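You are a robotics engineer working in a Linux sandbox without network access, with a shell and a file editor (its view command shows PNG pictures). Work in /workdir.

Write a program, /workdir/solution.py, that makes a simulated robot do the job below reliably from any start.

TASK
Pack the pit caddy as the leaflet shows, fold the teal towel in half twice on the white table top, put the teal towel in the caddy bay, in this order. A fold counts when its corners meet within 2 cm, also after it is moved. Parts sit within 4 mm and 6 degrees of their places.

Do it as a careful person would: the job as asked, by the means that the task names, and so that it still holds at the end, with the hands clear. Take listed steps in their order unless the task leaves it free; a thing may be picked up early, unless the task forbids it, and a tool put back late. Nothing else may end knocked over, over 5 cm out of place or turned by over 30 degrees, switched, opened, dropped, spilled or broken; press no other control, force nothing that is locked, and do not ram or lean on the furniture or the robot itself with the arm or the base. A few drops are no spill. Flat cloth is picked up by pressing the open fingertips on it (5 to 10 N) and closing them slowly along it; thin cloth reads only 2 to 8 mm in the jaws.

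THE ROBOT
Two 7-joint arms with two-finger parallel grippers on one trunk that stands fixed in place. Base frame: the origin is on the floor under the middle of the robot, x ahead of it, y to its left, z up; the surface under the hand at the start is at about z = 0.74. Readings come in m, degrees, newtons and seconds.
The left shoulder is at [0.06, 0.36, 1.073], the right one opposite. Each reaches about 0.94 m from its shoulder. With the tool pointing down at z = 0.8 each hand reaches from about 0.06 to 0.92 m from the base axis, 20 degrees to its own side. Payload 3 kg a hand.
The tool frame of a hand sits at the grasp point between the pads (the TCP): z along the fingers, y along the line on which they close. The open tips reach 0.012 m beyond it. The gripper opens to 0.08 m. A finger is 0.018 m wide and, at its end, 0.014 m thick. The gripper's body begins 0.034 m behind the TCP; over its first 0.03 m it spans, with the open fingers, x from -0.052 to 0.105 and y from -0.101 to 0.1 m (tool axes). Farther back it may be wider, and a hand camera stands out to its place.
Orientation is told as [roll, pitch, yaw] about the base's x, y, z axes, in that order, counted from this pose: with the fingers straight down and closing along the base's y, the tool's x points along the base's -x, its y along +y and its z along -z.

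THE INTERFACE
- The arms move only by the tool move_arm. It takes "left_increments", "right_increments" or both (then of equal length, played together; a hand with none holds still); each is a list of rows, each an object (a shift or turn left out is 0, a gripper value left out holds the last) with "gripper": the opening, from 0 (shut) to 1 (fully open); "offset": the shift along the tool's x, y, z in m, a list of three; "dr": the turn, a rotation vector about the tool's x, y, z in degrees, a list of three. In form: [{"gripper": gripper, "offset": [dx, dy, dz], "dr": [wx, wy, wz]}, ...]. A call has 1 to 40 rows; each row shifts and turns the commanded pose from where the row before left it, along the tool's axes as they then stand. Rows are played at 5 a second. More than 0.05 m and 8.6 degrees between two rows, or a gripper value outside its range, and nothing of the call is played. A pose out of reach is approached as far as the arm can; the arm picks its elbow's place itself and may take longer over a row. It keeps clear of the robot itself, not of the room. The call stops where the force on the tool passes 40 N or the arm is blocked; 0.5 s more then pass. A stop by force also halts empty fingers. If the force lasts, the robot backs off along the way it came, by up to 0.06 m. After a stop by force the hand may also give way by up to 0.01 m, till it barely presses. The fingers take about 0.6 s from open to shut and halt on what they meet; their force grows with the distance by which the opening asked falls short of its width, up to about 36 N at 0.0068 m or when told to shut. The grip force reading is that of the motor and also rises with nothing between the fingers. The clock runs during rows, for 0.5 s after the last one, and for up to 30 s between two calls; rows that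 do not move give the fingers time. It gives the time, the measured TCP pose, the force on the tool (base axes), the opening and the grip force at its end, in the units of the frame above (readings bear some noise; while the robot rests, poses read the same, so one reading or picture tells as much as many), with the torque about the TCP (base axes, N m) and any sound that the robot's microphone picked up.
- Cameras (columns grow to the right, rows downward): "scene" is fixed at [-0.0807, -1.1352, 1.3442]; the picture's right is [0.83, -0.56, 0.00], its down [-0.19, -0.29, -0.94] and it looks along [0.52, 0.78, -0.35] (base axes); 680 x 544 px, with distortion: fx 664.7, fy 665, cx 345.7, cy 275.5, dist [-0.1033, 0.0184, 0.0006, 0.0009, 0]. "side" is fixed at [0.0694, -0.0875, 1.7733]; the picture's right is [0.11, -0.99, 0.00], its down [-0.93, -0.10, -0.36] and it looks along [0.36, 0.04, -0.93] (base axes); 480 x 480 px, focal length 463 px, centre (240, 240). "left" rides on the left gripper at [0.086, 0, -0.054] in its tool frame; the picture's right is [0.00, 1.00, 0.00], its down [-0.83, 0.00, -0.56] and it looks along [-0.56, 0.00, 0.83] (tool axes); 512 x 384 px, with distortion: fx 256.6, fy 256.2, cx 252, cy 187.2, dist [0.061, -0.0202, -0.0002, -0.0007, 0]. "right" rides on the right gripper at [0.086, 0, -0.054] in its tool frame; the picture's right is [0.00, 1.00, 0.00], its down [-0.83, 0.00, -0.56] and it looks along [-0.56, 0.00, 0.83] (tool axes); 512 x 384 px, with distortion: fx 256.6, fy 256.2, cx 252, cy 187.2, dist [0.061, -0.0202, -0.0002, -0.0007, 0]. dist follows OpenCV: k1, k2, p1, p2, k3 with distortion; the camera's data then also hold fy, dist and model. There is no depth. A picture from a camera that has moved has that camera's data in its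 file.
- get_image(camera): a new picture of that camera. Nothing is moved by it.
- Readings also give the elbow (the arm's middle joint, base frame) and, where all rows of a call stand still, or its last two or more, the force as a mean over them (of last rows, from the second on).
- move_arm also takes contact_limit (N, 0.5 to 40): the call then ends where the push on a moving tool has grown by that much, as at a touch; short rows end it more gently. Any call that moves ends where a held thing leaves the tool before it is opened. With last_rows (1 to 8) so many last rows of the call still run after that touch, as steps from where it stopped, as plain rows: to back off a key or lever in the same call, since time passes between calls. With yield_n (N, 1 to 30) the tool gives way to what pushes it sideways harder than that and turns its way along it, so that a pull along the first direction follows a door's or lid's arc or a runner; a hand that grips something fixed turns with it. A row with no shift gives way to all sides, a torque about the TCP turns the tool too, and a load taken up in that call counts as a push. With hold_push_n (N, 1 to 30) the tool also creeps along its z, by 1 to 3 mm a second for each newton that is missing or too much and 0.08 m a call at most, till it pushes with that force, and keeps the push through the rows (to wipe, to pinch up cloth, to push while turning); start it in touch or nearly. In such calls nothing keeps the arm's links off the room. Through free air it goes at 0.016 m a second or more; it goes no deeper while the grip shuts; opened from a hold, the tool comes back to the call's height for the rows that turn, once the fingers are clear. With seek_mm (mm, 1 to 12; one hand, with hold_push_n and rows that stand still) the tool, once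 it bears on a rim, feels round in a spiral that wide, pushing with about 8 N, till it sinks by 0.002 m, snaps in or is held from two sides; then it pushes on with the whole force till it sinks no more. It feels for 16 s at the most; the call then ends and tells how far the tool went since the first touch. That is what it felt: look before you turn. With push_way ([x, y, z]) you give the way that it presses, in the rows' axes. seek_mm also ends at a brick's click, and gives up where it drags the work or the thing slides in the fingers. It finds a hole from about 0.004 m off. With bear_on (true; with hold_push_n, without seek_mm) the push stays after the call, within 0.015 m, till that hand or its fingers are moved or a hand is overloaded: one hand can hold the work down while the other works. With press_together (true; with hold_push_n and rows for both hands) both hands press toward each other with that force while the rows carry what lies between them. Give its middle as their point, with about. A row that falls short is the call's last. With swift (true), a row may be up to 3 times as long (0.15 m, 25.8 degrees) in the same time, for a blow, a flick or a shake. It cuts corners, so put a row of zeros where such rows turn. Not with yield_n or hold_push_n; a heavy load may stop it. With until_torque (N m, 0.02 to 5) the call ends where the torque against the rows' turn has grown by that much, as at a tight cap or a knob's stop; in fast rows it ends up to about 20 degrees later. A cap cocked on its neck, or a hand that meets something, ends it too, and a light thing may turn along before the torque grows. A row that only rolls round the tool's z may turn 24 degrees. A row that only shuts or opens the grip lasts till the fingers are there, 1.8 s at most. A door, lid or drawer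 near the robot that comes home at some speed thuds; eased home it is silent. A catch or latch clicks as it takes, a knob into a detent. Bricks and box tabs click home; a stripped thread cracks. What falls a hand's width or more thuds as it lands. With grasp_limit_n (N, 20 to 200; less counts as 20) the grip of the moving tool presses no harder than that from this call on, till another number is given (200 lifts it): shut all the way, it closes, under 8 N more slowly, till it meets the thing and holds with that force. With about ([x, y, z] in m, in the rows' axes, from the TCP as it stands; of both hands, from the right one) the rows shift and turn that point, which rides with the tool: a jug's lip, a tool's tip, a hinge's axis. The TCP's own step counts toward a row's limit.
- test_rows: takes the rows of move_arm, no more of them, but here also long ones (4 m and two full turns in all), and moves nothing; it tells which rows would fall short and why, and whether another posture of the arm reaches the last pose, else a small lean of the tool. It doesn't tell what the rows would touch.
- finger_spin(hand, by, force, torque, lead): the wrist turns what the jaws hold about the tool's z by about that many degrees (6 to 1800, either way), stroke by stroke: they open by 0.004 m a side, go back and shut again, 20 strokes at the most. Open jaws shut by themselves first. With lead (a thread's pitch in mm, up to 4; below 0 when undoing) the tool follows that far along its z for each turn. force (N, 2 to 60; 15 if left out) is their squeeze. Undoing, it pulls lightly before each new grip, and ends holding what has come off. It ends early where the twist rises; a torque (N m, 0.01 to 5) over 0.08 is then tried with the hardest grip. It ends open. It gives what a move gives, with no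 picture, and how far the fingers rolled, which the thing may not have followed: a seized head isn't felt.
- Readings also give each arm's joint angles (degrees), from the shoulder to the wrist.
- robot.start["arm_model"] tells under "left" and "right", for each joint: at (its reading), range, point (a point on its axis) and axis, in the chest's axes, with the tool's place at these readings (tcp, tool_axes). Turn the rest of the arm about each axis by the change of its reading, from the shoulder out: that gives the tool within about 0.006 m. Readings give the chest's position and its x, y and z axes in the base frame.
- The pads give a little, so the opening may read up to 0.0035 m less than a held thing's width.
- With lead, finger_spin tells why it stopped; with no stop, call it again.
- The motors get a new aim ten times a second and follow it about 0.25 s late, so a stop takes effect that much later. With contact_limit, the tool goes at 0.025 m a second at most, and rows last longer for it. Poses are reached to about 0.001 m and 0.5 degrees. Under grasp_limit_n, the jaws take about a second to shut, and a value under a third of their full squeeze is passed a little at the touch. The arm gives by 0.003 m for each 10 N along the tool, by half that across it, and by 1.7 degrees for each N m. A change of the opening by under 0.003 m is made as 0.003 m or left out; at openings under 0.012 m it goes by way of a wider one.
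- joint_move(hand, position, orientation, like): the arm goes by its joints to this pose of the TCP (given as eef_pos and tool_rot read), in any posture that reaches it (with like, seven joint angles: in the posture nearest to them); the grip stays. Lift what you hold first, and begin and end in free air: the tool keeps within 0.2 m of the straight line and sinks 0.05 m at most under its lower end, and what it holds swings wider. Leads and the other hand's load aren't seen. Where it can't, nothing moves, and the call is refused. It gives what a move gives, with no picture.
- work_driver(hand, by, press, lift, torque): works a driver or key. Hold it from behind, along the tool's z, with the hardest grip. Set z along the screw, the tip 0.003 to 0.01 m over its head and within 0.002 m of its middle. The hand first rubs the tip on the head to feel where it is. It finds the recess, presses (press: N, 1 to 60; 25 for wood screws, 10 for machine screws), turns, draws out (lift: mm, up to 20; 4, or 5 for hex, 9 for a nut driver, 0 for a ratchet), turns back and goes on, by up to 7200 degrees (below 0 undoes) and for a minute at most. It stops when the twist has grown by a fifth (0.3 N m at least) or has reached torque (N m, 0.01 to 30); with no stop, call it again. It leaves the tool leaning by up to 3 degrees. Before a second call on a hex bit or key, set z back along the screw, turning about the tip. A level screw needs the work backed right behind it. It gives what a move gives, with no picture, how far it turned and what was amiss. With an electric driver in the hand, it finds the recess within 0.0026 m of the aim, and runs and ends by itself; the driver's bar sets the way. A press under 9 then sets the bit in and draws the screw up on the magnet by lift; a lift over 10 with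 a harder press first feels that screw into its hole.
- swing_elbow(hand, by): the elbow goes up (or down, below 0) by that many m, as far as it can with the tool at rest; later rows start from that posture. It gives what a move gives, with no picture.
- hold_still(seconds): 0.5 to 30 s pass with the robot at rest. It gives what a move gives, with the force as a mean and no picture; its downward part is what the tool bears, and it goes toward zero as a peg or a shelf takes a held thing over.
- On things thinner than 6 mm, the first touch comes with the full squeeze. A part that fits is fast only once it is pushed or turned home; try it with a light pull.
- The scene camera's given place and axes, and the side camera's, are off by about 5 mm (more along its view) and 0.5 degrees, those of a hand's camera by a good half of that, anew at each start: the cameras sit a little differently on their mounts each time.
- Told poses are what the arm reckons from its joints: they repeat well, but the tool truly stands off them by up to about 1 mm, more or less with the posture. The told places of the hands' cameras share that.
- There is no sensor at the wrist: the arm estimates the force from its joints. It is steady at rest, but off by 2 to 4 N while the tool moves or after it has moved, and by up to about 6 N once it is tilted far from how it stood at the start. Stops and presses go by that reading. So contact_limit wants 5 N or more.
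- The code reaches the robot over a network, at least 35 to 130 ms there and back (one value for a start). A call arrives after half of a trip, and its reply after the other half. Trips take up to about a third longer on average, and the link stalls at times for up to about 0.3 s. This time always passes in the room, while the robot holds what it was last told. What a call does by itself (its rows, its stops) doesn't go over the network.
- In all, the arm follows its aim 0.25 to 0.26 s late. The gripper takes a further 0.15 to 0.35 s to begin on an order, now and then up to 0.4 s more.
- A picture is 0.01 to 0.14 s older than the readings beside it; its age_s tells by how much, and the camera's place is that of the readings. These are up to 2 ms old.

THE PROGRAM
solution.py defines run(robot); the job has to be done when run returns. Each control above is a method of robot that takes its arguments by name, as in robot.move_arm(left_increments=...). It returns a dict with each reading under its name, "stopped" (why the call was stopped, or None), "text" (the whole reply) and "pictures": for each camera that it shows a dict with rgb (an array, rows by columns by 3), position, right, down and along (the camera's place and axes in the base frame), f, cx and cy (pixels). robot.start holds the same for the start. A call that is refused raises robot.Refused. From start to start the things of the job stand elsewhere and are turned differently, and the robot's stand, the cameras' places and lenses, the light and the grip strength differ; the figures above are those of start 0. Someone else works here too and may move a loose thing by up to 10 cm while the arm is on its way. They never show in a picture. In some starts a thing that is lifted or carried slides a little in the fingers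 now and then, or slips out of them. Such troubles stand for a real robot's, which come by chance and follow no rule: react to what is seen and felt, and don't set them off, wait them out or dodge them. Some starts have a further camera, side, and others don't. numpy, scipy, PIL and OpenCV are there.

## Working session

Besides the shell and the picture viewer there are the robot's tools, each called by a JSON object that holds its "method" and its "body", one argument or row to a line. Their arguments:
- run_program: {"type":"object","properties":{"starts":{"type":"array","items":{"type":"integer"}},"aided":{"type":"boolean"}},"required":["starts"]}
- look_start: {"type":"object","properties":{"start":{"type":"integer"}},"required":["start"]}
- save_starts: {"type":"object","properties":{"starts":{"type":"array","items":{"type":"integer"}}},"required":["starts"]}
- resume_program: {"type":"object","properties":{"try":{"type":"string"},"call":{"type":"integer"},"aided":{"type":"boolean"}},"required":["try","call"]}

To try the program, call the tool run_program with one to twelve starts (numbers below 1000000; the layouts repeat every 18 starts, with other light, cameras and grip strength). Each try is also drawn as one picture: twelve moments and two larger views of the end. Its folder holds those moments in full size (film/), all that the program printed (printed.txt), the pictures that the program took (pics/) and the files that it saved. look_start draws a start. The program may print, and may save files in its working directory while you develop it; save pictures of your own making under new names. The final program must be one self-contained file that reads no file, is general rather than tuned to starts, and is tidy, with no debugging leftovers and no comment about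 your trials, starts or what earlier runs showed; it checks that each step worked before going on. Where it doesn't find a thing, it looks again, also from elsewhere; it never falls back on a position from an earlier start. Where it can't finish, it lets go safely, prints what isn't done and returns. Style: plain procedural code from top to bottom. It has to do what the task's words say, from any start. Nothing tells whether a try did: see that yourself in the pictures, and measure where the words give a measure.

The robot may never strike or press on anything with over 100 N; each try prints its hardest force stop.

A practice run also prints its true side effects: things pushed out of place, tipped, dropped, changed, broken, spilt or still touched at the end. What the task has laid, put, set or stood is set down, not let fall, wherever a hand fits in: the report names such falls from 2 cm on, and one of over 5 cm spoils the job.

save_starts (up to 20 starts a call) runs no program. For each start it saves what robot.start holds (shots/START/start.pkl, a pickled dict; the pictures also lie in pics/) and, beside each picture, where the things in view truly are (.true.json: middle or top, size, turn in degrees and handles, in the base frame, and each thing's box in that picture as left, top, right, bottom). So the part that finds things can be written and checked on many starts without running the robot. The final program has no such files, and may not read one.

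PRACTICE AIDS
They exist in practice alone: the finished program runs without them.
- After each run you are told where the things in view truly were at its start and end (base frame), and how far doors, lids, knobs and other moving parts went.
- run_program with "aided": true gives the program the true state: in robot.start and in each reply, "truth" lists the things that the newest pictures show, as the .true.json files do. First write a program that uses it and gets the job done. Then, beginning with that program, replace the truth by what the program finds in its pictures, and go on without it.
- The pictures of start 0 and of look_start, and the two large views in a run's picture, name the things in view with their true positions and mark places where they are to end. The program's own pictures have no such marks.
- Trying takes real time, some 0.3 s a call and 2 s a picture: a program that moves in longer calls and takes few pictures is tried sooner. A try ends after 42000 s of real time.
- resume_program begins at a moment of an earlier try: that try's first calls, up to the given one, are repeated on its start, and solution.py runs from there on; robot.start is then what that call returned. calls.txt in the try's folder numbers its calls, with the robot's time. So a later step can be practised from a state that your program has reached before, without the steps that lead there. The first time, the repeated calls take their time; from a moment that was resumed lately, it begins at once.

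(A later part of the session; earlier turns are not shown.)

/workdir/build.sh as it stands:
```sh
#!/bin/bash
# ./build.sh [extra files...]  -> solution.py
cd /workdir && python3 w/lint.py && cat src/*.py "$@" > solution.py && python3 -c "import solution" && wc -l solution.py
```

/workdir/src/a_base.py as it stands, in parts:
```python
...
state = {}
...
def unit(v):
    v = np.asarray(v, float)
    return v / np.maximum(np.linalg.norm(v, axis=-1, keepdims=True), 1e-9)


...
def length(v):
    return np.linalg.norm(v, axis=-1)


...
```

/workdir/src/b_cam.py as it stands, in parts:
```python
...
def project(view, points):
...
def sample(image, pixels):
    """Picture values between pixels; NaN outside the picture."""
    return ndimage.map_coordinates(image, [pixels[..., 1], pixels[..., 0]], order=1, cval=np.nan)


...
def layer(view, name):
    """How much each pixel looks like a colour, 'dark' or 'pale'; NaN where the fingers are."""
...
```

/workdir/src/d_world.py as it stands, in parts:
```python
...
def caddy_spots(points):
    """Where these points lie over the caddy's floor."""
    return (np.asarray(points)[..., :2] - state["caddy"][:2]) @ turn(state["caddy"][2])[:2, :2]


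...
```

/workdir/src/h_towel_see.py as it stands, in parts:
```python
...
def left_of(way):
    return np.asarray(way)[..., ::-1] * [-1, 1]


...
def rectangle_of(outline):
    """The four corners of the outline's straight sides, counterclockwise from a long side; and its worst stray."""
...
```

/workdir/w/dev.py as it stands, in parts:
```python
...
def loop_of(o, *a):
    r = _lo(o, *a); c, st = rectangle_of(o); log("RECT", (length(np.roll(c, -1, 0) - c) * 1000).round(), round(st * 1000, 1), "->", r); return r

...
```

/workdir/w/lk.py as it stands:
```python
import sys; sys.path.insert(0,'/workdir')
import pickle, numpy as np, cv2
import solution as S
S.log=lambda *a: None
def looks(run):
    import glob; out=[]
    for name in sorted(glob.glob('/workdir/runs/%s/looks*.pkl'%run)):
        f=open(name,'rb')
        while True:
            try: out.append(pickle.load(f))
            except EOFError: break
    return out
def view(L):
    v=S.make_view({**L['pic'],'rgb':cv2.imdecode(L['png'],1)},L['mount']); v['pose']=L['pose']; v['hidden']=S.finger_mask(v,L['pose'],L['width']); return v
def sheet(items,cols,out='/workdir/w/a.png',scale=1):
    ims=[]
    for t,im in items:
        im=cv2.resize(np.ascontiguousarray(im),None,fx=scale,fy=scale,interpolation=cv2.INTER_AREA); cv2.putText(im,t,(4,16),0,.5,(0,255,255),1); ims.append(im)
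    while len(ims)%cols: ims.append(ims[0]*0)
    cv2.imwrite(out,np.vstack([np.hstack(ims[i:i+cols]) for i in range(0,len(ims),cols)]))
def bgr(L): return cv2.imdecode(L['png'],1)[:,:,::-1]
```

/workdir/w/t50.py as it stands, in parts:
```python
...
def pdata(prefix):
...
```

```bash
cd /workdir/w; cat t50.py | head -50; cat t56.py; cat t46.py | head -30; tail -25 dev.py | cut -c1-260
```

```text
from lk import *
import glob,os
def pdata(prefix):
    name='/workdir/w/pk_%s.pkl'%prefix
    if os.path.exists(name): return pickle.load(open(name,'rb'))
    out=[]
    for d in sorted(glob.glob('/workdir/runs/%s_*'%prefix)):
        run=d.split('/')[-1]
        for L in looks(run):
            if L['by'] in('look_from','see_packet') and L['state'].get('folds')==2:
                S.state.update(pickle.load(open(d+'/state.pkl','rb'))); S.state.update(L['state']); v=view(L); o=S.towel_outline([v],*S.work_area(),height=.004)
                t=[t for t in (L['truth'] or []) if 'towel' in t['name']]
                if o is not None and t: out.append(dict(run=run,L=L,o=o,tc=np.array(t[0]['own_corners']),near=[]))
            elif L['by'] in('near_pics','corner_height') and out: out[-1]['near'].append(L)
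    pickle.dump(out,open(name,'wb')); return out
if __name__=='__main__':
    items=[]
    for p in('096','097','101'):
        for e in pdata(p):
            S.state.update(e['L']['state']); cs,stray=S.rectangle_of(e['o']); tc=e['tc']; g=1000*S.length(tc[:,None]-tc).max(); w=S.state['way']
            if stray>.012: continue
            c=cs[S.length(cs-tc[:,:2].mean(0)).argmin()]; s=S.left_of(w)*np.sign(S.left_of(w)@(cs.mean(0)-c)); u=np.arange(-.015,.085,.001)
            P=c+u[:,None,None]*w+u[None,:,None]*s; P=np.dstack([P,np.full(P.shape[:2],.746)]); row=[]
            for L in [e['L']]+(e['near'][-1:] or [None]):
                if L is None: row.append(row[0]*0); continue
                v=view(L); im=np.nan_to_num(S.sample(S.layer(v,'bright'),S.project(v,P))).astype(np.float32)
                im=np.log(cv2.GaussianBlur(im,(0,0),.8)+1e-3); im=np.uint8(np.clip(128+(im-np.median(im[25:,25:]))*300,0,255)); row.append(cv2.cvtColor(im,cv2.COLOR_GRAY2BGR))
            for q in tc: cv2.circle(row[0],(int((q[:2]-c)@s*1000+15),int((q[:2]-c)@w*1000+15)),1,(0,0,255),1)
            cv2.putText(row[0],'%d z%d'%(g,np.ptp(tc[:,2])*1000),(28,96),0,.4,(255,0,0),1); items.append((g,np.hstack(row)))
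    items.sort(key=lambda x:x[0]); ims=[im for _,im in items]; print(len(ims))
    while len(ims)%9: ims.append(ims[0]*0)
    cv2.imwrite('a.png',np.vstack([np.hstack(ims[i:i+9]) for i in range(0,len(ims),9)]))
from lk import *
it=[]
for s in (72,75,78):
    for L in looks('102_start%d'%s):
        if L['by']=='look_at_tip':
            v=view(L); im=np.ascontiguousarray(bgr(L)); tc=np.array([t for t in L['truth'] if 'towel' in t['name']][0]['own_corners']); c=S.project(v,tc.mean(0)).astype(int)
            x0,y0=np.clip(c-[90,70],0,[332,244]); im=cv2.resize(im[y0:y0+140,x0:x0+180],None,fx=2,fy=2,interpolation=cv2.INTER_CUBIC)
            for q in S.project(v,tc): cv2.circle(im,tuple(((q-[x0,y0])*2+.5).astype(int).tolist()),1,(0,0,255),-1)
            it.append(('%d %d z%d'%(s,L['n'],1000*(tc[:,2].max()-.74)),im[::-1,::-1]))
sheet(it,4)
# packets: log + pictures
import sys,glob,re,cv2,numpy as np
from see2 import entries
ims=[]
for d in sorted(glob.glob('/workdir/runs/%s*'%sys.argv[1])):
    run=d.split('/')[-1]; k=0; on=False
    for l in entries(run):
        w=l.split()
        if len(w)<3: continue
        if w[2]=='TRUE': k+=1
        if w[2]=='GAP':
            on=True; print('\n'+run[-2:],w[0],' '.join(w[3:]).replace('. ',' '),end=' '); im=cv2.imread(d+'/s%02d_see.png'%k)[90:-90,90:-90].copy(); cv2.putText(im,'%s %s %s'%(run[-2:],w[0],w[4]),(4,14),0,.5,(0,100,255),2); ims.append(im)
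        if on and w[2]=='RECT': print(' '.join(w[3:]).replace('. ',' ').split('->')[0],'NO'*('None' in l),end=' ')
        if on and w[2]=='PTIP': print('tip',np.round([float(x) for x in re.findall(r'\[([^\]]*)\]',l)[-1].split()]),end=' ')
        if on and w[2]=='nip': print('nip',re.search(r'left:([\d.e-]+),right:[\d.e-]+}\s*$',l)[1],end=' ')
        if on and w[2] in('draw_packet','smooth_corner','edge_near') and w[-1] in('False','None'): print(w[2],'FAILED',end=' ')
        if w[2]=='STOWED': on=False
while len(ims)%7: ims.append(ims[0]*0)
cv2.imwrite('a.png',np.vstack([np.hstack(ims[i:i+7]) for i in range(0,len(ims),7)]))
def towel_outline(views, *a, **k):
    o = _to(views, *a, **k)
    if o is not None and _sys._getframe(1).f_code.co_name in ("see_towel", "see_packet"): draw_outline(views, o)
    return o

_pl2 = plan_lift
def plan_lift(robot, o, cs):
    picks, poses = _pl2(robot, o, cs)
    name = "s%02d_see.png" % _D["snaps"]; im = cv2.imread(name); hi = centre_of(o) + .26
    px = lambda p: (int((hi[1] - p[1]) / .0012), int((hi[0] - p[0]) / .0012))
    for p in poses.values():
        for s in (-1, 1): cv2.circle(im, px(p[:2] + s * .032 * direction(p[5] + 90)), 5, (255, 255, 255), 2)
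    cv2.imwrite(name, im); return picks, poses

def scene_snap(robot, tag):
    im = robot.get_image(camera="scene")["pictures"]["scene"]["rgb"][:, :, ::-1]
    cv2.imwrite("h%02d_%s.jpg" % (_D.get("snaps", 0), tag), im)
_ho = hang_out
def hang_out(robot, hands):
    r = _ho(robot, hands); log("HANG", r, state["width"])
    if _D.get("shake_snaps"): scene_snap(robot, "b")
    return r
_wrap("fold_down", args=False, pre=True); _wrap("corner_near")

_wrap("pinch_loop", args=False); _wrap("lies_flat", args=False); _wrap("pat_tip", pre=True); _wrap("look_at_tip")
```

```bash
cd /workdir; ./build.sh w/dev.py w/e5.py; cd w; cat lk.py | head -30; cat > t57.py <<'E'
from t50 import *
rows=[]
for p in ('095','096','097','098','099','101','102'):
    try: D=pdata(p)
    except Exception as ex: print(p,ex); continue
    for e in D:
        S.state.update(e['L']['state']); o=e['o']; cs,stray=S.rectangle_of(o); tc=e['tc']; g=1000*S.length(tc[:,None]-tc).max(); g2=1000*S.length((tc[:,None]-tc)[...,:2]).max(); w=S.state['way']
        bay=(np.abs(S.caddy_spots(o)-S.BAY)<S.BAY_HALF+.002).all()
        ok=S.loop_of(o,w,*S.PACKET) is not None
        sides=np.roll(cs,-1,0)-cs; lead=(-S.left_of(S.unit(sides))@w).argmax(); ex=S.length(np.roll(sides,-lead,0))*1000
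        rows.append((bay,ok,g,e['run'],e['L']['n'],g2,stray*1000,ex.round(),((tc[:,2]-.74)*1000).round()))
for r in sorted(rows,key=lambda r:r[:3]):
    if r[0] or r[1] or r[2]<21: print('B' if r[0] else 'T','ok' if r[1] else 'no','%3.0f'%r[2],r[3].replace('_start','_'),r[4],'2d %.0f stray %.1f'%r[5:7],r[7].astype(int),r[8].astype(int))
E
python3 t57.py
```

```text
dup []
undefined set() shadow {('fold_towel', 'flat'), ('finger_mask', 'block'), ('sight_lines', 'flat'), ('likeness', 'product'), ('straight_run', 'run'), ('project', 'flat'), ('add', 'shift'), ('seat_goal', 'lift'), ('fill_seat', 'lift')}
unused ['sight_lines', 'pat_tip'] long lines 10
2445 solution.py
import sys; sys.path.insert(0,'/workdir')
import pickle, numpy as np, cv2
import solution as S
S.log=lambda *a: None
def looks(run):
    import glob; out=[]
    for name in sorted(glob.glob('/workdir/runs/%s/looks*.pkl'%run)):
        f=open(name,'rb')
        while True:
            try: out.append(pickle.load(f))
            except EOFError: break
    return out
def view(L):
    v=S.make_view({**L['pic'],'rgb':cv2.imdecode(L['png'],1)},L['mount']); v['pose']=L['pose']; v['hidden']=S.finger_mask(v,L['pose'],L['width']); return v
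def sheet(items,cols,out='/workdir/w/a.png',scale=1):
    ims=[]
    for t,im in items:
        im=cv2.resize(np.ascontiguousarray(im),None,fx=scale,fy=scale,interpolation=cv2.INTER_AREA); cv2.putText(im,t,(4,16),0,.5,(0,255,255),1); ims.append(im)
    while len(ims)%cols: ims.append(ims[0]*0)
    cv2.imwrite(out,np.vstack([np.hstack(ims[i:i+cols]) for i in range(0,len(ims),cols)]))
def bgr(L): return cv2.imdecode(L['png'],1)[:,:,::-1]
T ok   8 097_51 615 2d 8 stray 2.1 [138 200 138 197] [1 1 4 5]
T ok  11 097_56 586 2d 10 stray 5.2 [138 200 144 199] [1 1 3 7]
T ok  12 097_56 558 2d 12 stray 8.3 [137 198 147 201] [1 1 3 6]
T ok  13 102_75 581 2d 13 stray 10.0 [138 196 144 203] [1 3 1 1]
T ok  13 096_46 550 2d 13 stray 4.7 [138 201 138 198] [1 9 1 2]
T ok  13 096_46 574 2d 13 stray 4.3 [138 201 138 198] [ 1 10  1  2]
T ok  14 096_45 842 2d 14 stray 2.6 [140 205 139 196] [5 7 1 2]
T ok  14 101_63 1743 2d 13 stray 2.2 [141 197 140 201] [ 1  2  7 13]
T ok  14 097_51 592 2d 14 stray 3.0 [137 200 140 198] [1 1 3 4]
T ok  15 096_45 866 2d 15 stray 4.5 [139 200 139 196] [6 7 1 1]
T ok  16 101_66 1672 2d 14 stray 3.0 [138 200 137 197] [ 7 10  1  1]
T ok  17 096_43 731 2d 13 stray 3.8 [135 200 144 197] [ 1  9 14 15]
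T ok  17 097_58 588 2d 17 stray 4.0 [138 202 142 198] [1 1 1 3]
T ok  17 101_65 1207 2d 11 stray 7.1 [137 199 142 200] [15 13  4  1]
T ok  17 097_50 855 2d 12 stray 3.6 [136 196 137 203] [ 2 16  1  1]
T ok  17 101_66 1640 2d 15 stray 4.3 [138 202 137 199] [ 6 10  1  1]
T ok  18 097_55 1112 2d 17 stray 8.2 [137 202 145 199] [1 2 1 1]
T ok  18 096_43 706 2d 13 stray 4.0 [136 200 143 199] [ 1  9 14 15]
T ok  18 101_65 1181 2d 16 stray 7.1 [136 194 143 204] [11  9  1  1]
T ok  18 102_72 560 2d 18 stray 4.7 [138 197 142 199] [9 4 4 2]
T ok  19 097_58 568 2d 18 stray 5.7 [138 203 143 196] [1 1 1 4]
T ok  19 101_65 927 2d 17 stray 6.3 [138 203 143 200] [5 7 1 8]
T ok  19 101_62 1574 2d 18 stray 10.6 [136 197 146 198] [3 9 1 2]
T ok  19 101_63 1718 2d 18 stray 2.9 [140 198 140 201] [ 1  1  7 13]
T ok  19 102_72 541 2d 19 stray 3.9 [138 198 143 200] [9 4 3 2]
T ok  19 097_58 869 2d 17 stray 3.7 [137 198 138 196] [10  1  1  1]
T ok  20 096_38 693 2d 18 stray 6.3 [137 204 143 201] [8 8 1 7]
T ok  20 097_53 1045 2d 19 stray 3.7 [138 197 143 199] [18  1  2  2]
T ok  21 101_62 1557 2d 15 stray 6.3 [133 198 139 195] [18 22  1 11]
T ok  21 097_52 741 2d 10 stray 3.0 [135 199 139 198] [ 6  1 22 17]
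T ok  21 096_48 681 2d 19 stray 2.9 [137 201 138 196] [11 10  1  1]
T ok  21 096_38 672 2d 20 stray 6.2 [137 204 144 201] [8 8 1 6]
T ok  21 101_69 1482 2d 21 stray 11.7 [137 201 149 201] [1 1 7 4]
T ok  21 096_40 844 2d 21 stray 6.8 [137 199 139 200] [ 5 10  1  6]
T ok  22 101_65 956 2d 21 stray 9.6 [137 201 149 199] [5 4 1 8]
T ok  22 097_59 630 2d 22 stray 7.6 [137 201 142 199] [2 5 1 1]
T ok  22 102_75 565 2d 22 stray 9.8 [137 196 141 203] [1 2 1 1]
T ok  23 102_78 647 2d 10 stray 3.5 [138 202 139 198] [11 24  1  7]
T ok  24 096_45 480 2d 23 stray 10.9 [138 203 143 197] [1 2 8 6]
T ok  24 096_45 505 2d 24 stray 9.8 [138 204 144 196] [1 2 7 5]
T ok  24 102_78 663 2d 11 stray 3.3 [137 199 141 197] [12 25  1  8]
T ok  25 097_52 717 2d 14 stray 8.0 [134 197 146 203] [ 4  1 21 16]
T ok  25 097_50 881 2d 21 stray 4.1 [137 196 139 202] [ 6 14  1  2]
T ok  25 096_40 827 2d 25 stray 5.9 [137 200 140 200] [ 5 10  1  6]
T ok  26 096_48 657 2d 25 stray 2.7 [138 199 138 199] [8 6 1 1]
T ok  26 097_58 1135 2d 18 stray 4.8 [139 200 137 199] [ 1  3  8 26]
T ok  26 097_59 611 2d 26 stray 7.1 [137 203 142 200] [1 4 1 1]
T ok  26 097_58 850 2d 25 stray 4.4 [137 200 140 194] [7 1 1 1]
T ok  28 097_57 750 2d 26 stray 3.5 [138 201 137 197] [14 17  1  5]
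T ok  28 097_57 725 2d 27 stray 2.8 [138 200 136 197] [14 16  1  5]
T ok  28 097_56 1205 2d 15 stray 5.0 [137 199 139 200] [ 1  1 26  2]
T ok  30 097_56 1174 2d 20 stray 4.1 [137 199 139 201] [ 1  1 24  1]
T ok  31 097_58 1156 2d 19 stray 2.5 [138 199 136 199] [ 1  3 14 28]
T ok  35 101_67 1689 2d 34 stray 3.7 [137 197 139 200] [ 1  1  9 10]
T ok  35 097_53 1025 2d 35 stray 3.6 [138 197 142 202] [32 10 10 13]
T ok  37 101_67 1661 2d 33 stray 3.6 [138 198 139 203] [ 1  1 18 19]
T ok  41 097_51 1016 2d 35 stray 8.3 [138 199 149 205] [ 4  4 24  1]
T ok  43 096_43 1282 2d 43 stray 7.5 [140 207 135 205] [ 9 15  9  2]
T ok  46 097_54 967 2d 46 stray 5.9 [137 200 141 205] [13  7  7  1]
T ok  55 101_68 1055 2d 55 stray 3.5 [139 196 136 199] [ 1 13  1 10]
T ok  59 101_68 1072 2d 59 stray 2.9 [140 199 136 197] [1 5 1 6]
B no  34 097_55 1160 2d 34 stray 15.8 [136 200 161 207] [ 6 10  5  5]
B ok   6 097_51 639 2d 5 stray 2.3 [140 203 140 202] [ 5  6  8 10]
B ok   8 096_45 890 2d 7 stray 1.8 [139 202 140 201] [10 11  5  6]
B ok   9 097_56 611 2d 8 stray 3.8 [139 203 144 203] [ 5  5  8 11]
B ok   9 096_40 870 2d 8 stray 3.3 [139 204 140 203] [11 11  5  6]
B ok  10 102_72 602 2d 9 stray 3.6 [138 199 144 206] [14 11 11  8]
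B ok  12 097_58 614 2d 12 stray 3.4 [138 204 143 201] [5 5 5 7]
B ok  12 097_58 893 2d 5 stray 2.9 [139 201 140 202] [16  8  6  5]
B ok  12 096_45 530 2d 11 stray 2.3 [139 204 143 201] [ 6  6 15 12]
B ok  12 101_63 1759 2d 6 stray 3.1 [140 202 142 201] [ 5  7 13 17]
B ok  13 101_63 1778 2d 8 stray 2.8 [142 202 139 201] [ 5  7 11 17]
B ok  13 101_66 1691 2d 9 stray 2.7 [139 202 139 202] [12 14  5  6]
B ok  13 096_38 723 2d 11 stray 4.0 [137 202 141 205] [12 14  5 11]
B ok  14 102_75 607 2d 14 stray 6.6 [140 203 143 203] [7 7 6 5]
B ok  14 101_66 1712 2d 11 stray 3.0 [139 202 139 203] [11 14  5  5]
B ok  15 096_48 710 2d 6 stray 2.4 [139 204 140 201] [19 17  9  5]
B ok  17 096_43 756 2d 9 stray 2.8 [139 202 141 205] [ 5 13 18 20]
B ok  17 097_53 1071 2d 7 stray 4.5 [139 203 146 203] [23  7  8  7]
B ok  22 102_78 701 2d 8 stray 3.8 [138 203 143 202] [14 27  5 11]
B ok  22 097_52 765 2d 7 stray 2.0 [138 201 141 201] [12  6 28 20]
B ok  22 097_50 905 2d 20 stray 2.7 [138 202 139 202] [10 17  5  7]
B ok  26 097_57 774 2d 25 stray 2.5 [139 203 140 203] [17 22  5 10]
B ok  27 097_56 1230 2d 8 stray 3.4 [138 202 142 203] [ 7  5 31  9]
B ok  35 097_58 1186 2d 21 stray 3.7 [138 204 139 201] [ 5  6 17 34]
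B ok  63 101_67 1705 2d 63 stray 4.2 [138 198 139 206] [16 12 16 27]
B ok  65 097_59 656 2d 61 stray 4.1 [140 199 139 206] [ 8 30  5  7]
B ok  73 096_46 599 2d 71 stray 4.9 [138 198 140 205] [ 6 22  5  8]
```

```bash
cd /workdir/w; python3 t56.py; cat ../src/b_cam.py | sed -n 1,120p
```

```text
# ---------------------------------------------------------------- cameras

def make_view(picture, mount=None):
    """A picture with its camera; mount corrects the told place of a hand's camera."""
    axes = unit([picture["right"], picture["down"], picture["along"]])
    view = {"at": np.array(picture["position"], float), "axes": axes, "raw": picture["rgb"],
            "focal": np.array([picture["f"], picture.get("fy", picture["f"])], float),
            "centre": np.array([picture["cx"], picture["cy"]], float),
            "dist": np.array(picture.get("dist", np.zeros(5)), float), "maps": {}}
    if mount is not None:
        view.update(remounted(view, mount))
    rgb = picture["rgb"].astype(np.float32)
    some = rgb[::4, ::4].reshape(-1, 3)
    pale = some[np.ptp(some, axis=1) < 0.36 * some.max(axis=1)]
    pale = pale[pale.sum(axis=1) >= np.percentile(pale.sum(axis=1), 50)]
    view["rgb"] = rgb / np.maximum(np.median(pale, axis=0), 1.0)
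    return view


def remounted(view, mount):
    """The camera shifted and turned along its own axes."""
    twist = Rotation.from_rotvec(mount[3:], degrees=True).as_matrix()
    return {**view, "at": view["at"] + mount[:3] @ view["axes"], "axes": twist.T @ view["axes"]}


def project(view, points):
    local = (np.asarray(points, float) - view["at"]) @ view["axes"].T
    flat = local[..., :2] / np.maximum(local[..., 2:], 1e-3)
    flat = np.clip(flat, -1.5, 1.5)
    x, y = flat[..., 0], flat[..., 1]
    k1, k2, p1, p2, k3 = view["dist"]
    r2 = x * x + y * y
    gain = 1 + r2 * (k1 + r2 * (k2 + r2 * k3))
    bent = np.stack([x * gain + 2 * p1 * x * y + p2 * (r2 + 2 * x * x),
                     y * gain + 2 * p2 * x * y + p1 * (r2 + 2 * y * y)], -1)
    return bent * view["focal"] + view["centre"]


def sight_lines(view, pixels):
    pixels = np.asarray(pixels, float)
    flat = ((pixels - view["centre"]) / view["focal"]).reshape(-1, 1, 2)
    flat = cv2.undistortPoints(flat, np.eye(3), view["dist"]).reshape(-1, 2)
    return unit(np.c_[flat, np.ones(len(flat))] @ view["axes"]).reshape(pixels.shape[:-1] + (3,))


def sample(image, pixels):
    """Picture values between pixels; NaN outside the picture."""
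    return ndimage.map_coordinates(image, [pixels[..., 1], pixels[..., 0]], order=1, cval=np.nan)


def ramp(value, low, high):
    return np.clip((value - low) / (high - low), 0.0, 1.0)


HUES = {"red": (0, 20), "yellow": (45, 17), "green": (130, 27), "teal": (176, 23),
        "blue": (220, 20), "purple": (272, 28)}


def layer(view, name):
    """How much each pixel looks like a colour, 'dark' or 'pale'; NaN where the fingers are."""
    maps, rgb = view["maps"], view["rgb"]
    if name in maps:
        return maps[name]
    if "hsv" not in maps:
        maps["hsv"] = cv2.cvtColor(cv2.GaussianBlur(rgb, (0, 0), 0.7), cv2.COLOR_RGB2HSV)
    hue, saturation, value = np.moveaxis(maps["hsv"], -1, 0)
    if name == "bright":
        result = rgb.mean(axis=2)
    elif name == "pale":
        result = rgb.min(axis=2)
    elif name == "strong":
        result = rgb.max(axis=2)
    elif name == "ruddy":
        result = rgb[..., 0] - rgb[..., 1]
    elif name == "white":
        result = ramp(value, 0.3, 0.45) * ramp(saturation, 0.38, 0.24)
    elif name == "dark":
        result = ramp(value, 0.42, 0.25) * ramp(saturation * value, 0.14, 0.08)
    else:
        middle, spread = HUES[name]
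        result = (ramp(np.abs(wrap(hue - middle)), spread * 1.3, spread * 0.8)
                  * ramp(saturation, 0.15, 0.28) * ramp(saturation * value, 0.03, 0.07))
    if "hidden" in view:
        result = np.where(view["hidden"], np.nan, result)
    maps[name] = result.astype(np.float32)
    return maps[name]


def fit_outline(views, outline, guess, leeway, reaches=(6, 4, 3, 2, 2)):
    """Fits a shape's parameters to the edges in the pictures.

    outline(parameters, view) lists the shape's edges as (pixels, a pixel on the side where
    the layer is higher, layer name, least step). Leeway is how far each parameter is expected
    to be off. Returns the parameters and the share of the visible outline that was met.
    """
    guess, leeway = np.array(guess, float), np.array(leeway, float)
    free = np.flatnonzero(leeway > 0)
    values, share = guess.copy(), 0.0

    def traced(parameters):
        return np.vstack([edge[0] for view in views for edge in outline(parameters, view)])

    for reach in reaches:
        steps = np.arange(-reach - 1, reach + 1.01, 0.25)
        normals, offsets, strengths = [], [], []
        for view in views:
            for pixels, high_side, name, least in outline(values, view):
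                normal = unit(np.gradient(pixels, axis=0))[:, ::-1] * [1, -1]
                normal *= np.sign(np.sum((high_side - pixels) * normal, axis=1, keepdims=True))
                profile = sample(layer(view, name), pixels[:, None] + steps[:, None] * normal[:, None])
                rise = profile[:, 8:] - profile[:, :-8]
                seen = np.isfinite(rise).all(axis=1)
                rise = np.nan_to_num(rise)
                peak = rise.max(axis=1, keepdims=True)
                near = np.abs(steps[4:-4] - steps[4:-4][rise.argmax(axis=1)][:, None]) <= 1.5
                weight = np.maximum(rise - 0.6 * peak, 0) * near + 1e-9
                normals.append(normal)
                offsets.append(weight @ steps[4:-4] / weight.sum(axis=1))
```

View /workdir/w/a.png

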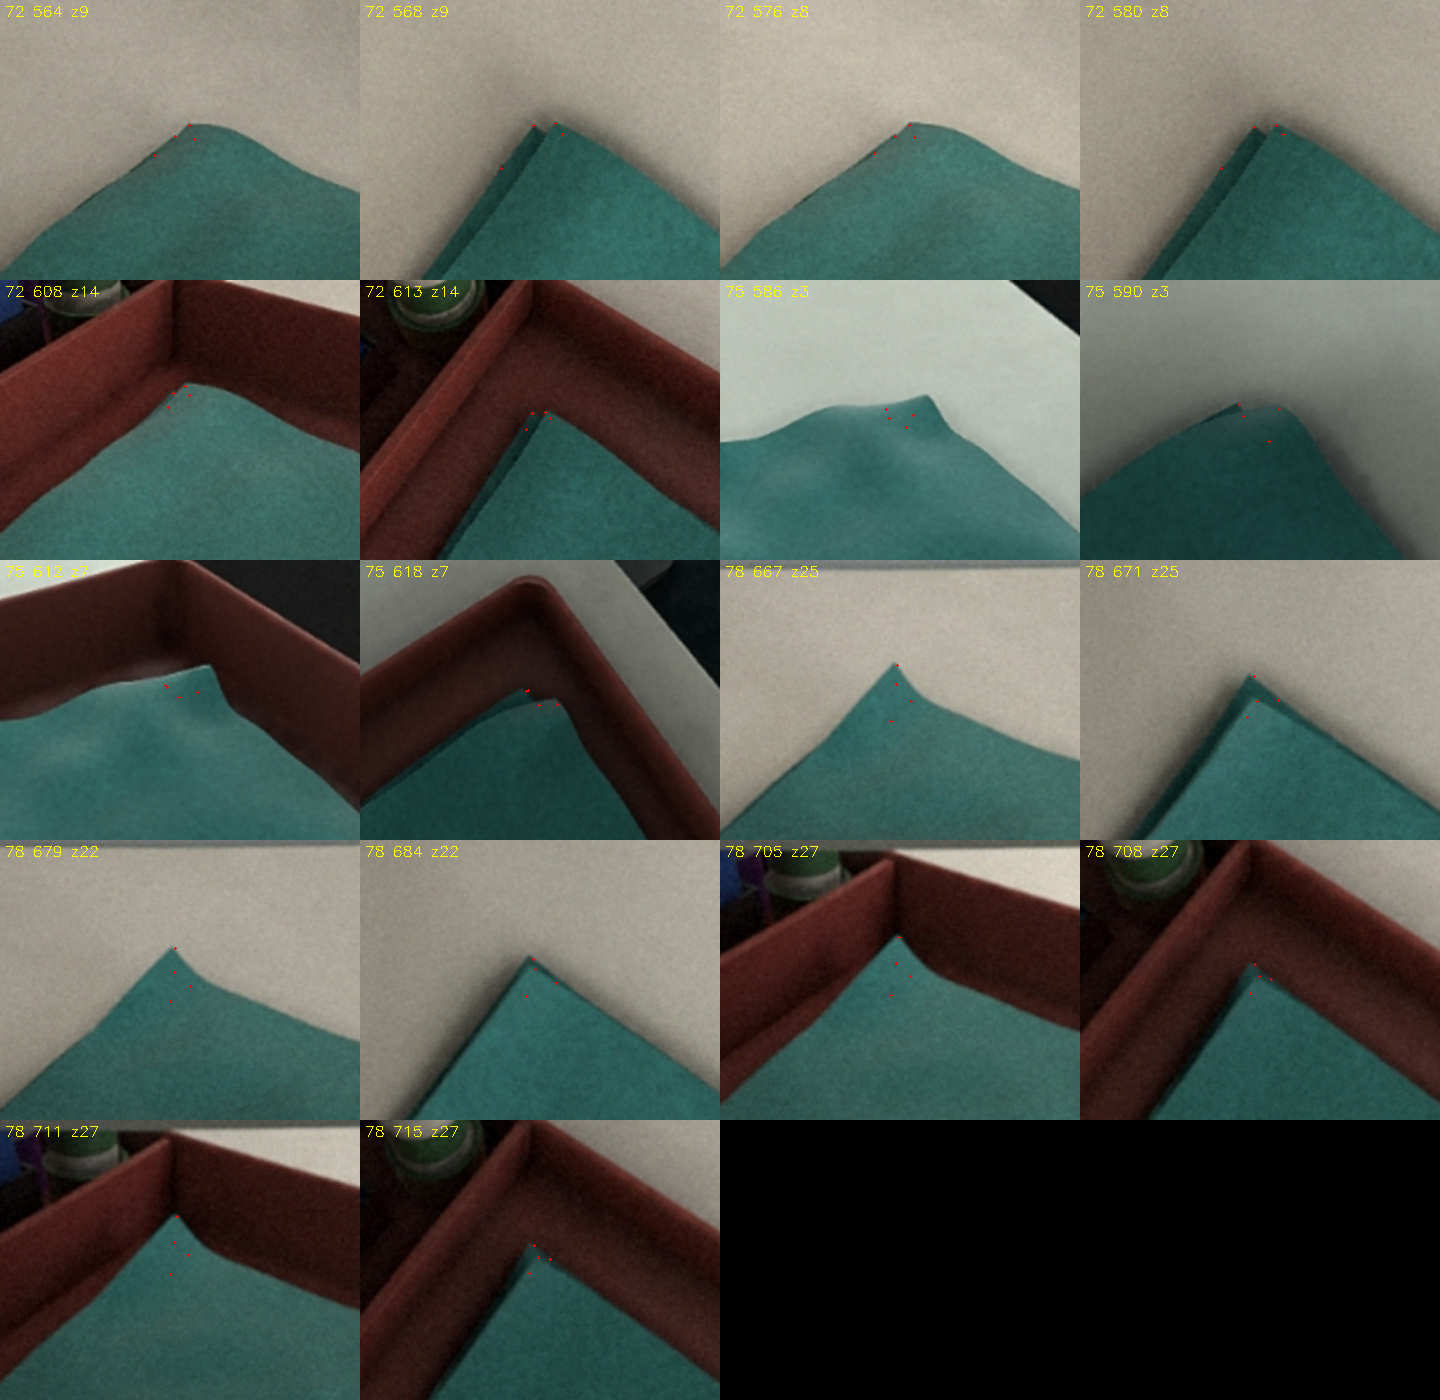

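```bash
cd /workdir/w; cat > t58.py <<'E'
from t50 import *
items=[]
for p in('096','097','101','102'):
    for e in pdata(p):
        S.state.update(e['L']['state']); o=e['o']; cs,stray=S.rectangle_of(o); tc=e['tc']; g=1000*S.length(tc[:,None]-tc).max(); w=S.state['way']
        bay=(np.abs(S.caddy_spots(o)-S.BAY)<S.BAY_HALF+.002).all()
        if S.loop_of(o,w,*S.PACKET) is None or not (bay or g>24): continue
        c=cs[S.length(cs-tc[:,:2].mean(0)).argmin()]; s=S.left_of(w)*np.sign(S.left_of(w)@(cs.mean(0)-c)); u=np.arange(-.015,.095,.00075)
        P=c+u[:,None,None]*w+u[None,:,None]*s; P=np.dstack([P,np.full(P.shape[:2],.746+.004*bay)])
        v=view(e['L']); im=np.nan_to_num(S.sample(S.layer(v,'bright'),S.project(v,P))).astype(np.float32)
        im=np.log(cv2.GaussianBlur(im,(0,0),.8)+1e-3); im=np.uint8(np.clip(128+(im-np.median(im[25:,25:]))*300,0,255)); im=cv2.cvtColor(im,cv2.COLOR_GRAY2BGR)
        for q in tc: cv2.circle(im,(int(((q[:2]-c)@s*1000+15)/.75),int(((q[:2]-c)@w*1000+15)/.75)),1,(0,0,255),1)
        cv2.putText(im,'%s%d z%d'%('TB'[int(bay)],g,np.ptp(tc[:,2])*1000),(48,140),0,.45,(255,0,0),1); items.append((not bay,g,im))
items.sort(key=lambda x:x[:2]); ims=[x[2] for x in items]; print(len(ims))
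while len(ims)%9: ims.append(ims[0]*0)
cv2.imwrite('a.png',np.vstack([np.hstack(ims[i:i+9]) for i in range(0,len(ims),9)]))
E
python3 t58.py
```

```text
48
```

View /workdir/w/a.png

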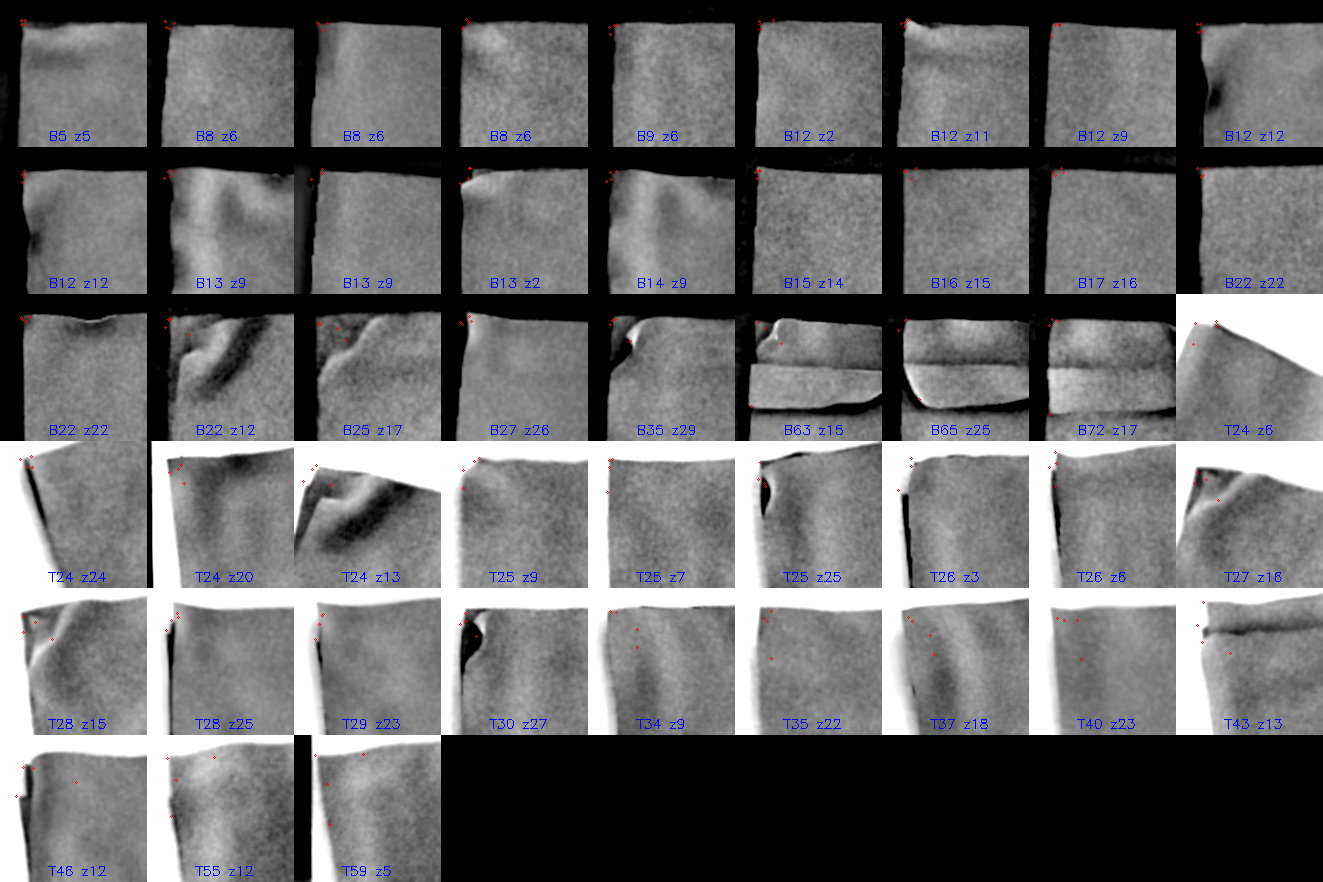

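```bash
cd /workdir/w; cat t45.py; for r in 096 097 101 102; do python3 t45.py $r; done 2>&1 | cut -c1-200
```

```text
# before/after pictures of fold_along
import sys,glob,re,cv2,numpy as np
from see2 import entries
def arr(s): return np.array([float(x) for x in re.findall(r'-?\d+\.?\d*(?:e-?\d+)?',s)])
ims=[]
for d in sorted(glob.glob('/workdir/runs/%s_*'%sys.argv[1])):
    run=d.split('/')[-1]; k=0; pend=None
    for l in entries(run):
        w=l.split()
        if len(w)<3: continue
        if w[2]=='TRUE':
            k+=1; tc=arr(l[l.index('['):l.index(']')]).reshape(4,3)
            if pend:
                g=1000*np.linalg.norm(tc[[0,2]]-tc[[1,3]],axis=1)
                print(run[-2:],w[0],g.round(),'z before',((pend[1][:,2]-.74)*1000).round(),'after',((tc[:,2]-.74)*1000).round(),ws)
                if g.max()>20: ims+=[cv2.imread(d+'/s%02d_see.png'%j) for j in (k-1,k)]
                pend=None
        if w[2]=='>' and w[3]=='fold_along': pend=(k,tc); ws=[]
        if pend and w[2]=='nip': ws.append(l[l.rindex('{'):].strip())
        if pend and w[2]=='pull_taut': ws.append(w[-1])
        if w[2]=='fold_along' and 'False' in l: pend=None
while len(ims)%4: ims.append(ims[0]*0)
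cv2.imwrite('a.png',np.vstack([np.hstack(ims[i:i+4]) for i in range(0,len(ims),4)]))
38 646 [ 6. 13.] z before [ 2.  1.  6. 16.] after [ 3.  1. 12.  1.] ['{left:0.0022,right:0.0022}', '0.3762']
39 498 [9. 9.] z before [3. 1. 6. 1.] after [ 2.  3. 11.  5.] ['{left:0.0021,right:0.0027}', '0.3821']
39 854 [ 7. 15.] z before [ 1.  1. 15. 14.] after [ 2.  1.  1. 14.] ['{left:0.0027,right:0.0021}', '0.3808']
40 495 [ 6. 17.] z before [1. 1. 1. 1.] after [ 6.  9.  5. 12.] ['{left:0.0022,right:0.0029}', '0.363']
40 650 [19. 31.] z before [10.  2.  1.  1.] after [ 1. 12.  6.  4.] ['{left:0.0027,right:0.0022}', '0.3636']
40 801 [17. 14.] z before [2. 1. 1. 1.] after [ 4. 14.  5.  2.] ['{left:0.0022,right:0.0024}', '0.3619']
41 486 [9. 4.] z before [1. 2. 1. 1.] after [5. 8. 1. 2.] ['{left:0.0024,right:0.0024}', '0.3611']
42 693 [261. 225.] z before [ 1.  1.  1. 20.] after [ 1.  1.  1. 20.] ['{left:0,right:0.0023}']
42 780 [12.  4.] z before [ 1.  7.  1. 20.] after [ 5. 10.  2.  1.] ['{left:0.0025,right:0.0023}', '0.3509']
42 1002 [ 8. 12.] z before [ 1.  1.  1. 13.] after [ 2.  5.  8. 10.] ['{left:0.0023,right:0.0023}', '0.358']
43 674 [30.  5.] z before [ 1. 17.  1.  2.] after [4. 1. 3. 4.] ['{left:0.002,right:0.002}', '0.3802']
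43 1026 [35. 53.] z before [1. 1. 6. 1.] after [1. 6. 1. 1.] ['{left:0.002,right:0.0031}', '0.3591']
43 1078 [32.  8.] z before [1. 1. 1. 1.] after [ 9. 10.  3.  1.] ['{left:0.0027,right:0.0027}', '0.3647']
43 1256 [25. 12.] z before [ 1. 20. 26.  1.] after [ 1.  7. 13. 10.] ['{left:0.0024,right:0.0024}', '0.3618']
44 688 [ 6. 19.] z before [ 1.  3. 12.  1.] after [ 3.  5. 24. 15.] ['{left:0.0022,right:0.0022}', '0.3742']
44 797 [19.  5.] z before [1. 3. 3. 2.] after [ 5. 15.  1.  2.] ['{left:0.0022,right:0.0025}', '0.3551']
45 455 [9. 8.] z before [2. 1. 1. 6.] after [4. 3. 9. 5.] ['{left:0.0026,right:0.0028}', '0.3645']
45 696 [23. 27.] z before [ 8. 11.  1.  5.] after [ 4. 15.  1.  4.] ['{left:0.0022,right:0.0028}', '0.3685']
45 815 [10. 11.] z before [1. 1. 5. 5.] after [ 3.  1. 12.  3.] ['{left:0.0024,right:0.0022}', '0.3635']
46 523 [11.  9.] z before [16.  2.  1.  3.] after [1. 6. 2. 1.] ['{left:0.0022,right:0.0022}', '0.3603']
46 811 [272. 257.] z before [7. 1. 3. 1.] after [8. 1. 1. 1.] ['{left:0.0003,right:0}']
46 835 [7. 9.] z before [8. 1. 1. 1.] after [16. 10.  3.  4.] ['{left:0.0022,right:0.0029}', '0.3566']
48 621 [ 5. 21.] z before [ 2.  1.  1. 14.] after [ 8.  5.  2. 15.] ['{left:0.003,right:0.0025}', '0.3627']
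48 1147 [ 4. 15.] z before [ 1.  8. 12. 10.] after [1. 1. 6. 6.] ['{left:0.0024,right:0.0025}', '0.3741']
48 1200 [ 5. 37.] z before [ 1.  4.  8. 21.] after [ 1.  1.  5. 11.] ['{left:0.0025,right:0.0025}', '0.36']
49 1002 [22. 16.] z before [39.  1.  1. 21.] after [1. 4. 7. 1.] ['{left:0.0024,right:0.0024}', '0.363']
50 499 [228. 226.] z before [ 1. 18.  4.  2.] after [ 1. 18.  4.  1.] ['{left:0.0022,right:0}']
50 556 [ 8. 18.] z before [ 1.  1. 10.  8.] after [ 1.  1.  1. 15.] ['{left:0.0025,right:0.002}', '0.3781']
50 814 [22. 13.] z before [35.  9.  8. 35.] after [ 1. 13. 14.  2.] ['{left:0.0025,right:0.0025}', '0.373']
51 566 [8. 3.] z before [2. 1. 1. 1.] after [1. 2. 1. 2.] ['{left:0.0024,right:0.0022}', '0.3604']
51 819 [33. 52.] z before [1. 1. 1. 1.] after [ 3. 10. 12.  2.] ['{left:0.0028,right:0.0028}', '0.3616']
51 990 [26. 13.] z before [ 3.  1. 10. 18.] after [10.  9. 13.  1.] ['{left:0.0024,right:0.0024}', '0.3637']
52 681 [ 6. 10.] z before [31.  1. 10. 15.] after [ 1.  1. 19. 10.] ['{left:0.0027,right:0.0027}', '0.363']
52 910 [21. 23.] z before [ 1. 18. 16. 22.] after [ 7. 21. 23.  1.] ['{left:0.0024,right:0.0021}', '0.3691']
53 749 [10.  5.] z before [ 3.  1.  1. 10.] after [1. 4. 1. 1.] ['{left:0.0029,right:0.0026}', '0.3628']
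53 929 [145. 143.] z before [8. 3. 5. 1.] after [7. 3. 3. 1.] ['{left:0.0026,right:0}']
53 993 [23.  9.] z before [6. 3. 4. 1.] after [23.  1.  1.  2.] ['{left:0.0023,right:0.0026}', '0.363']
54 940 [34. 19.] z before [ 1. 24.  2. 16.] after [ 1.  1.  7. 23.] ['{left:0.0024,right:0.0024}', '0.364']
54 1237 [31. 15.] z before [ 7. 11.  5.  8.] after [ 7.  1.  6. 14.] ['{left:0.0024,right:0.003}', '0.3624']
55 1082 [3. 3.] z before [18.  1. 10.  2.] after [ 1.  1. 14. 12.] ['{left:0.0029,right:0.0027}', '0.3625']
56 525 [4. 6.] z before [2. 5. 1. 1.] after [3. 1. 1. 2.] ['{left:0.0025,right:0.0024}', '0.3611']
56 788 [ 6. 31.] z before [6. 1. 1. 1.] after [ 1.  3. 15. 13.] ['{left:0.0025,right:0.0025}', '0.3632']
56 1141 [ 2. 21.] z before [1. 3. 7. 6.] after [ 3.  4. 21.  1.] ['{left:0.0025,right:0.0024}', '0.362']
57 689 [ 3. 36.] z before [22. 14.  6.  2.] after [ 8. 11. 18.  1.] ['{left:0.003,right:0.0027}', '0.3629']
57 1099 [42. 36.] z before [16. 15.  2. 19.] after [ 2. 41. 32. 10.] ['{left:0.003,right:0.0022}', '0.3726']
58 537 [ 6. 21.] z before [1. 1. 4. 1.] after [1. 1. 1. 3.] ['{left:0.0029,right:0.0022}', '0.3624']
58 825 [ 9. 10.] z before [1. 7. 1. 1.] after [8. 1. 4. 4.] ['{left:0.0022,right:0.0022}', '0.3617']
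58 1103 [ 9. 28.] z before [ 5.  1.  1. 25.] after [ 8.  3.  9. 26.] ['{left:0.0029,right:0.0026}', '0.3626']
59 580 [ 6. 17.] z before [7. 1. 1. 1.] after [ 1.  1.  9. 17.] ['{left:0.0022,right:0.0029}', '0.3643']
60 790 [15.  4.] z before [1. 1. 1. 1.] after [1. 6. 6. 5.] ['{left:0.0031,right:0.0022}', '0.3631']
60 852 [43. 38.] z before [1. 1. 1. 1.] after [4. 1. 1. 3.] ['{left:0.0022,right:0.0025}', '0.3628']
60 910 [43. 49.] z before [11.  3. 13.  8.] after [10.  1.  1.  4.] ['{left:0.0015,right:0.0025}', '0.3546']
60 1062 [18. 12.] z before [13. 10. 19.  9.] after [13.  1.  1. 11.] ['{left:0.0028,right:0.0025}', '0.3631']
62 925 [ 4. 11.] z before [ 1. 10.  7.  4.] after [1. 1. 1. 9.] ['{left:0.0026,right:0.0026}', '0.3613']
62 1531 [ 7. 19.] z before [ 1.  6. 13. 14.] after [ 6.  9. 20.  1.] ['{left:0.0026,right:0.0023}', '0.3601']
63 753 [37.  3.] z before [7. 1. 1. 7.] after [1. 1. 6. 4.] ['{left:0.0024,right:0.0024}', '0.3616']
63 1689 [21. 10.] z before [19.  1.  1.  8.] after [21.  2.  5. 11.] ['{left:0.0024,right:0.0024}', '0.3621']
64 678 [77.  7.] z before [1. 6. 1. 1.] after [1. 1. 4. 5.] ['{left:0.0023,right:0.0023}', '0.3467']
64 1215 [14.  5.] z before [ 1. 12.  1. 14.] after [ 1. 13.  3.  1.] ['{left:0.0029,right:0.0029}', '0.3662']
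64 1475 [ 2. 13.] z before [11.  1.  6.  1.] after [ 1.  2. 12.  6.] ['{left:0.0023,right:0.0023}', '0.3624']
65 902 [ 2. 12.] z before [10.  1.  3.  7.] after [1. 2. 9. 1.] ['{left:0.0023,right:0.0023}', '0.3623']
65 1155 [5. 8.] z before [4. 1. 6. 5.] after [14. 10.  1.  8.] ['{left:0.0029,right:0.0029}', '0.3604']
65 1497 [ 9. 17.] z before [ 7.  1. 12.  4.] after [ 5.  1. 19.  2.] ['{left:0.0022,right:0.0029}', '0.3761']
66 1607 [4. 8.] z before [8. 1. 1. 7.] after [1. 3. 3. 3.] ['{left:0.0024,right:0.0024}', '0.3631']
67 1636 [24. 20.] z before [11. 12.  1.  1.] after [ 5. 23. 13. 13.] ['{left:0.0026,right:0.0026}', '0.363']
68 638 [44. 40.] z before [ 7.  7.  1. 13.] after [1. 4. 1. 1.] ['{left:0.0025,right:0}', '{left:0.0025,right:0.0028}', '0.3736']
68 775 [20. 12.] z before [15.  9.  1. 11.] after [20.  1.  2. 12.] ['{left:0.0025,right:0.0022}', '0.3726']
68 1022 [40. 39.] z before [13. 12.  3.  5.] after [10.  1.  1.  4.] ['{left:0.0025,right:0.0028}', '0.363']
69 1457 [9. 9.] z before [5. 1. 8. 2.] after [9. 6. 7. 5.] ['{left:0.0023,right:0.0023}', '0.3618']
71 786 [ 4. 14.] z before [ 1.  1.  9. 10.] after [ 9.  5.  1. 13.] ['{left:0.0021,right:0.0025}', '0.3741']
71 1356 [25. 12.] z before [ 1. 19. 21. 33.] after [ 7.  8. 22. 10.] ['{left:0.0021,right:0.0023}', '0.3676']
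71 1414 [ 9. 10.] z before [ 1.  1. 22.  1.] after [ 6.  7. 19. 12.] ['{left:0.0029,right:0.0027}', '0.3624']
72 509 [ 5. 15.] z before [ 8.  1. 16.  1.] after [4. 2. 1. 1.] ['{left:0.0024,right:0.0024}', '0.3616']
74 944 [4. 5.] z before [4. 1. 5. 2.] after [3. 3. 1. 3.] ['{left:0.0025,right:0.0025}', '0.363']
74 1455 [22. 29.] z before [13. 12.  1. 21.] after [ 1. 18. 11.  1.] ['{left:0.0025,right:0.0023}', '0.3633']
74 1686 [23. 30.] z before [ 1.  8.  1. 20.] after [ 1. 11.  1.  1.] ['{left:0.0025,right:0.0021}', '0.3613']
75 539 [ 7. 12.] z before [1. 1. 1. 1.] after [1. 1. 4. 5.] ['{left:0.0022,right:0.0019}', '0.3808']
76 871 [12. 27.] z before [ 1.  6. 18. 10.] after [ 6. 15. 27.  1.] ['{left:0.0023,right:0.0025}', '0.3756']
77 1393 [44. 14.] z before [15. 23.  1.  8.] after [25.  1.  5.  8.] ['{left:0.0027,right:0.0024}', '0.3598']
78 620 [15. 31.] z before [ 1. 11.  6. 17.] after [ 6. 17.  8.  1.] ['{left:0.0023,right:0.0023}', '0.3567']
```

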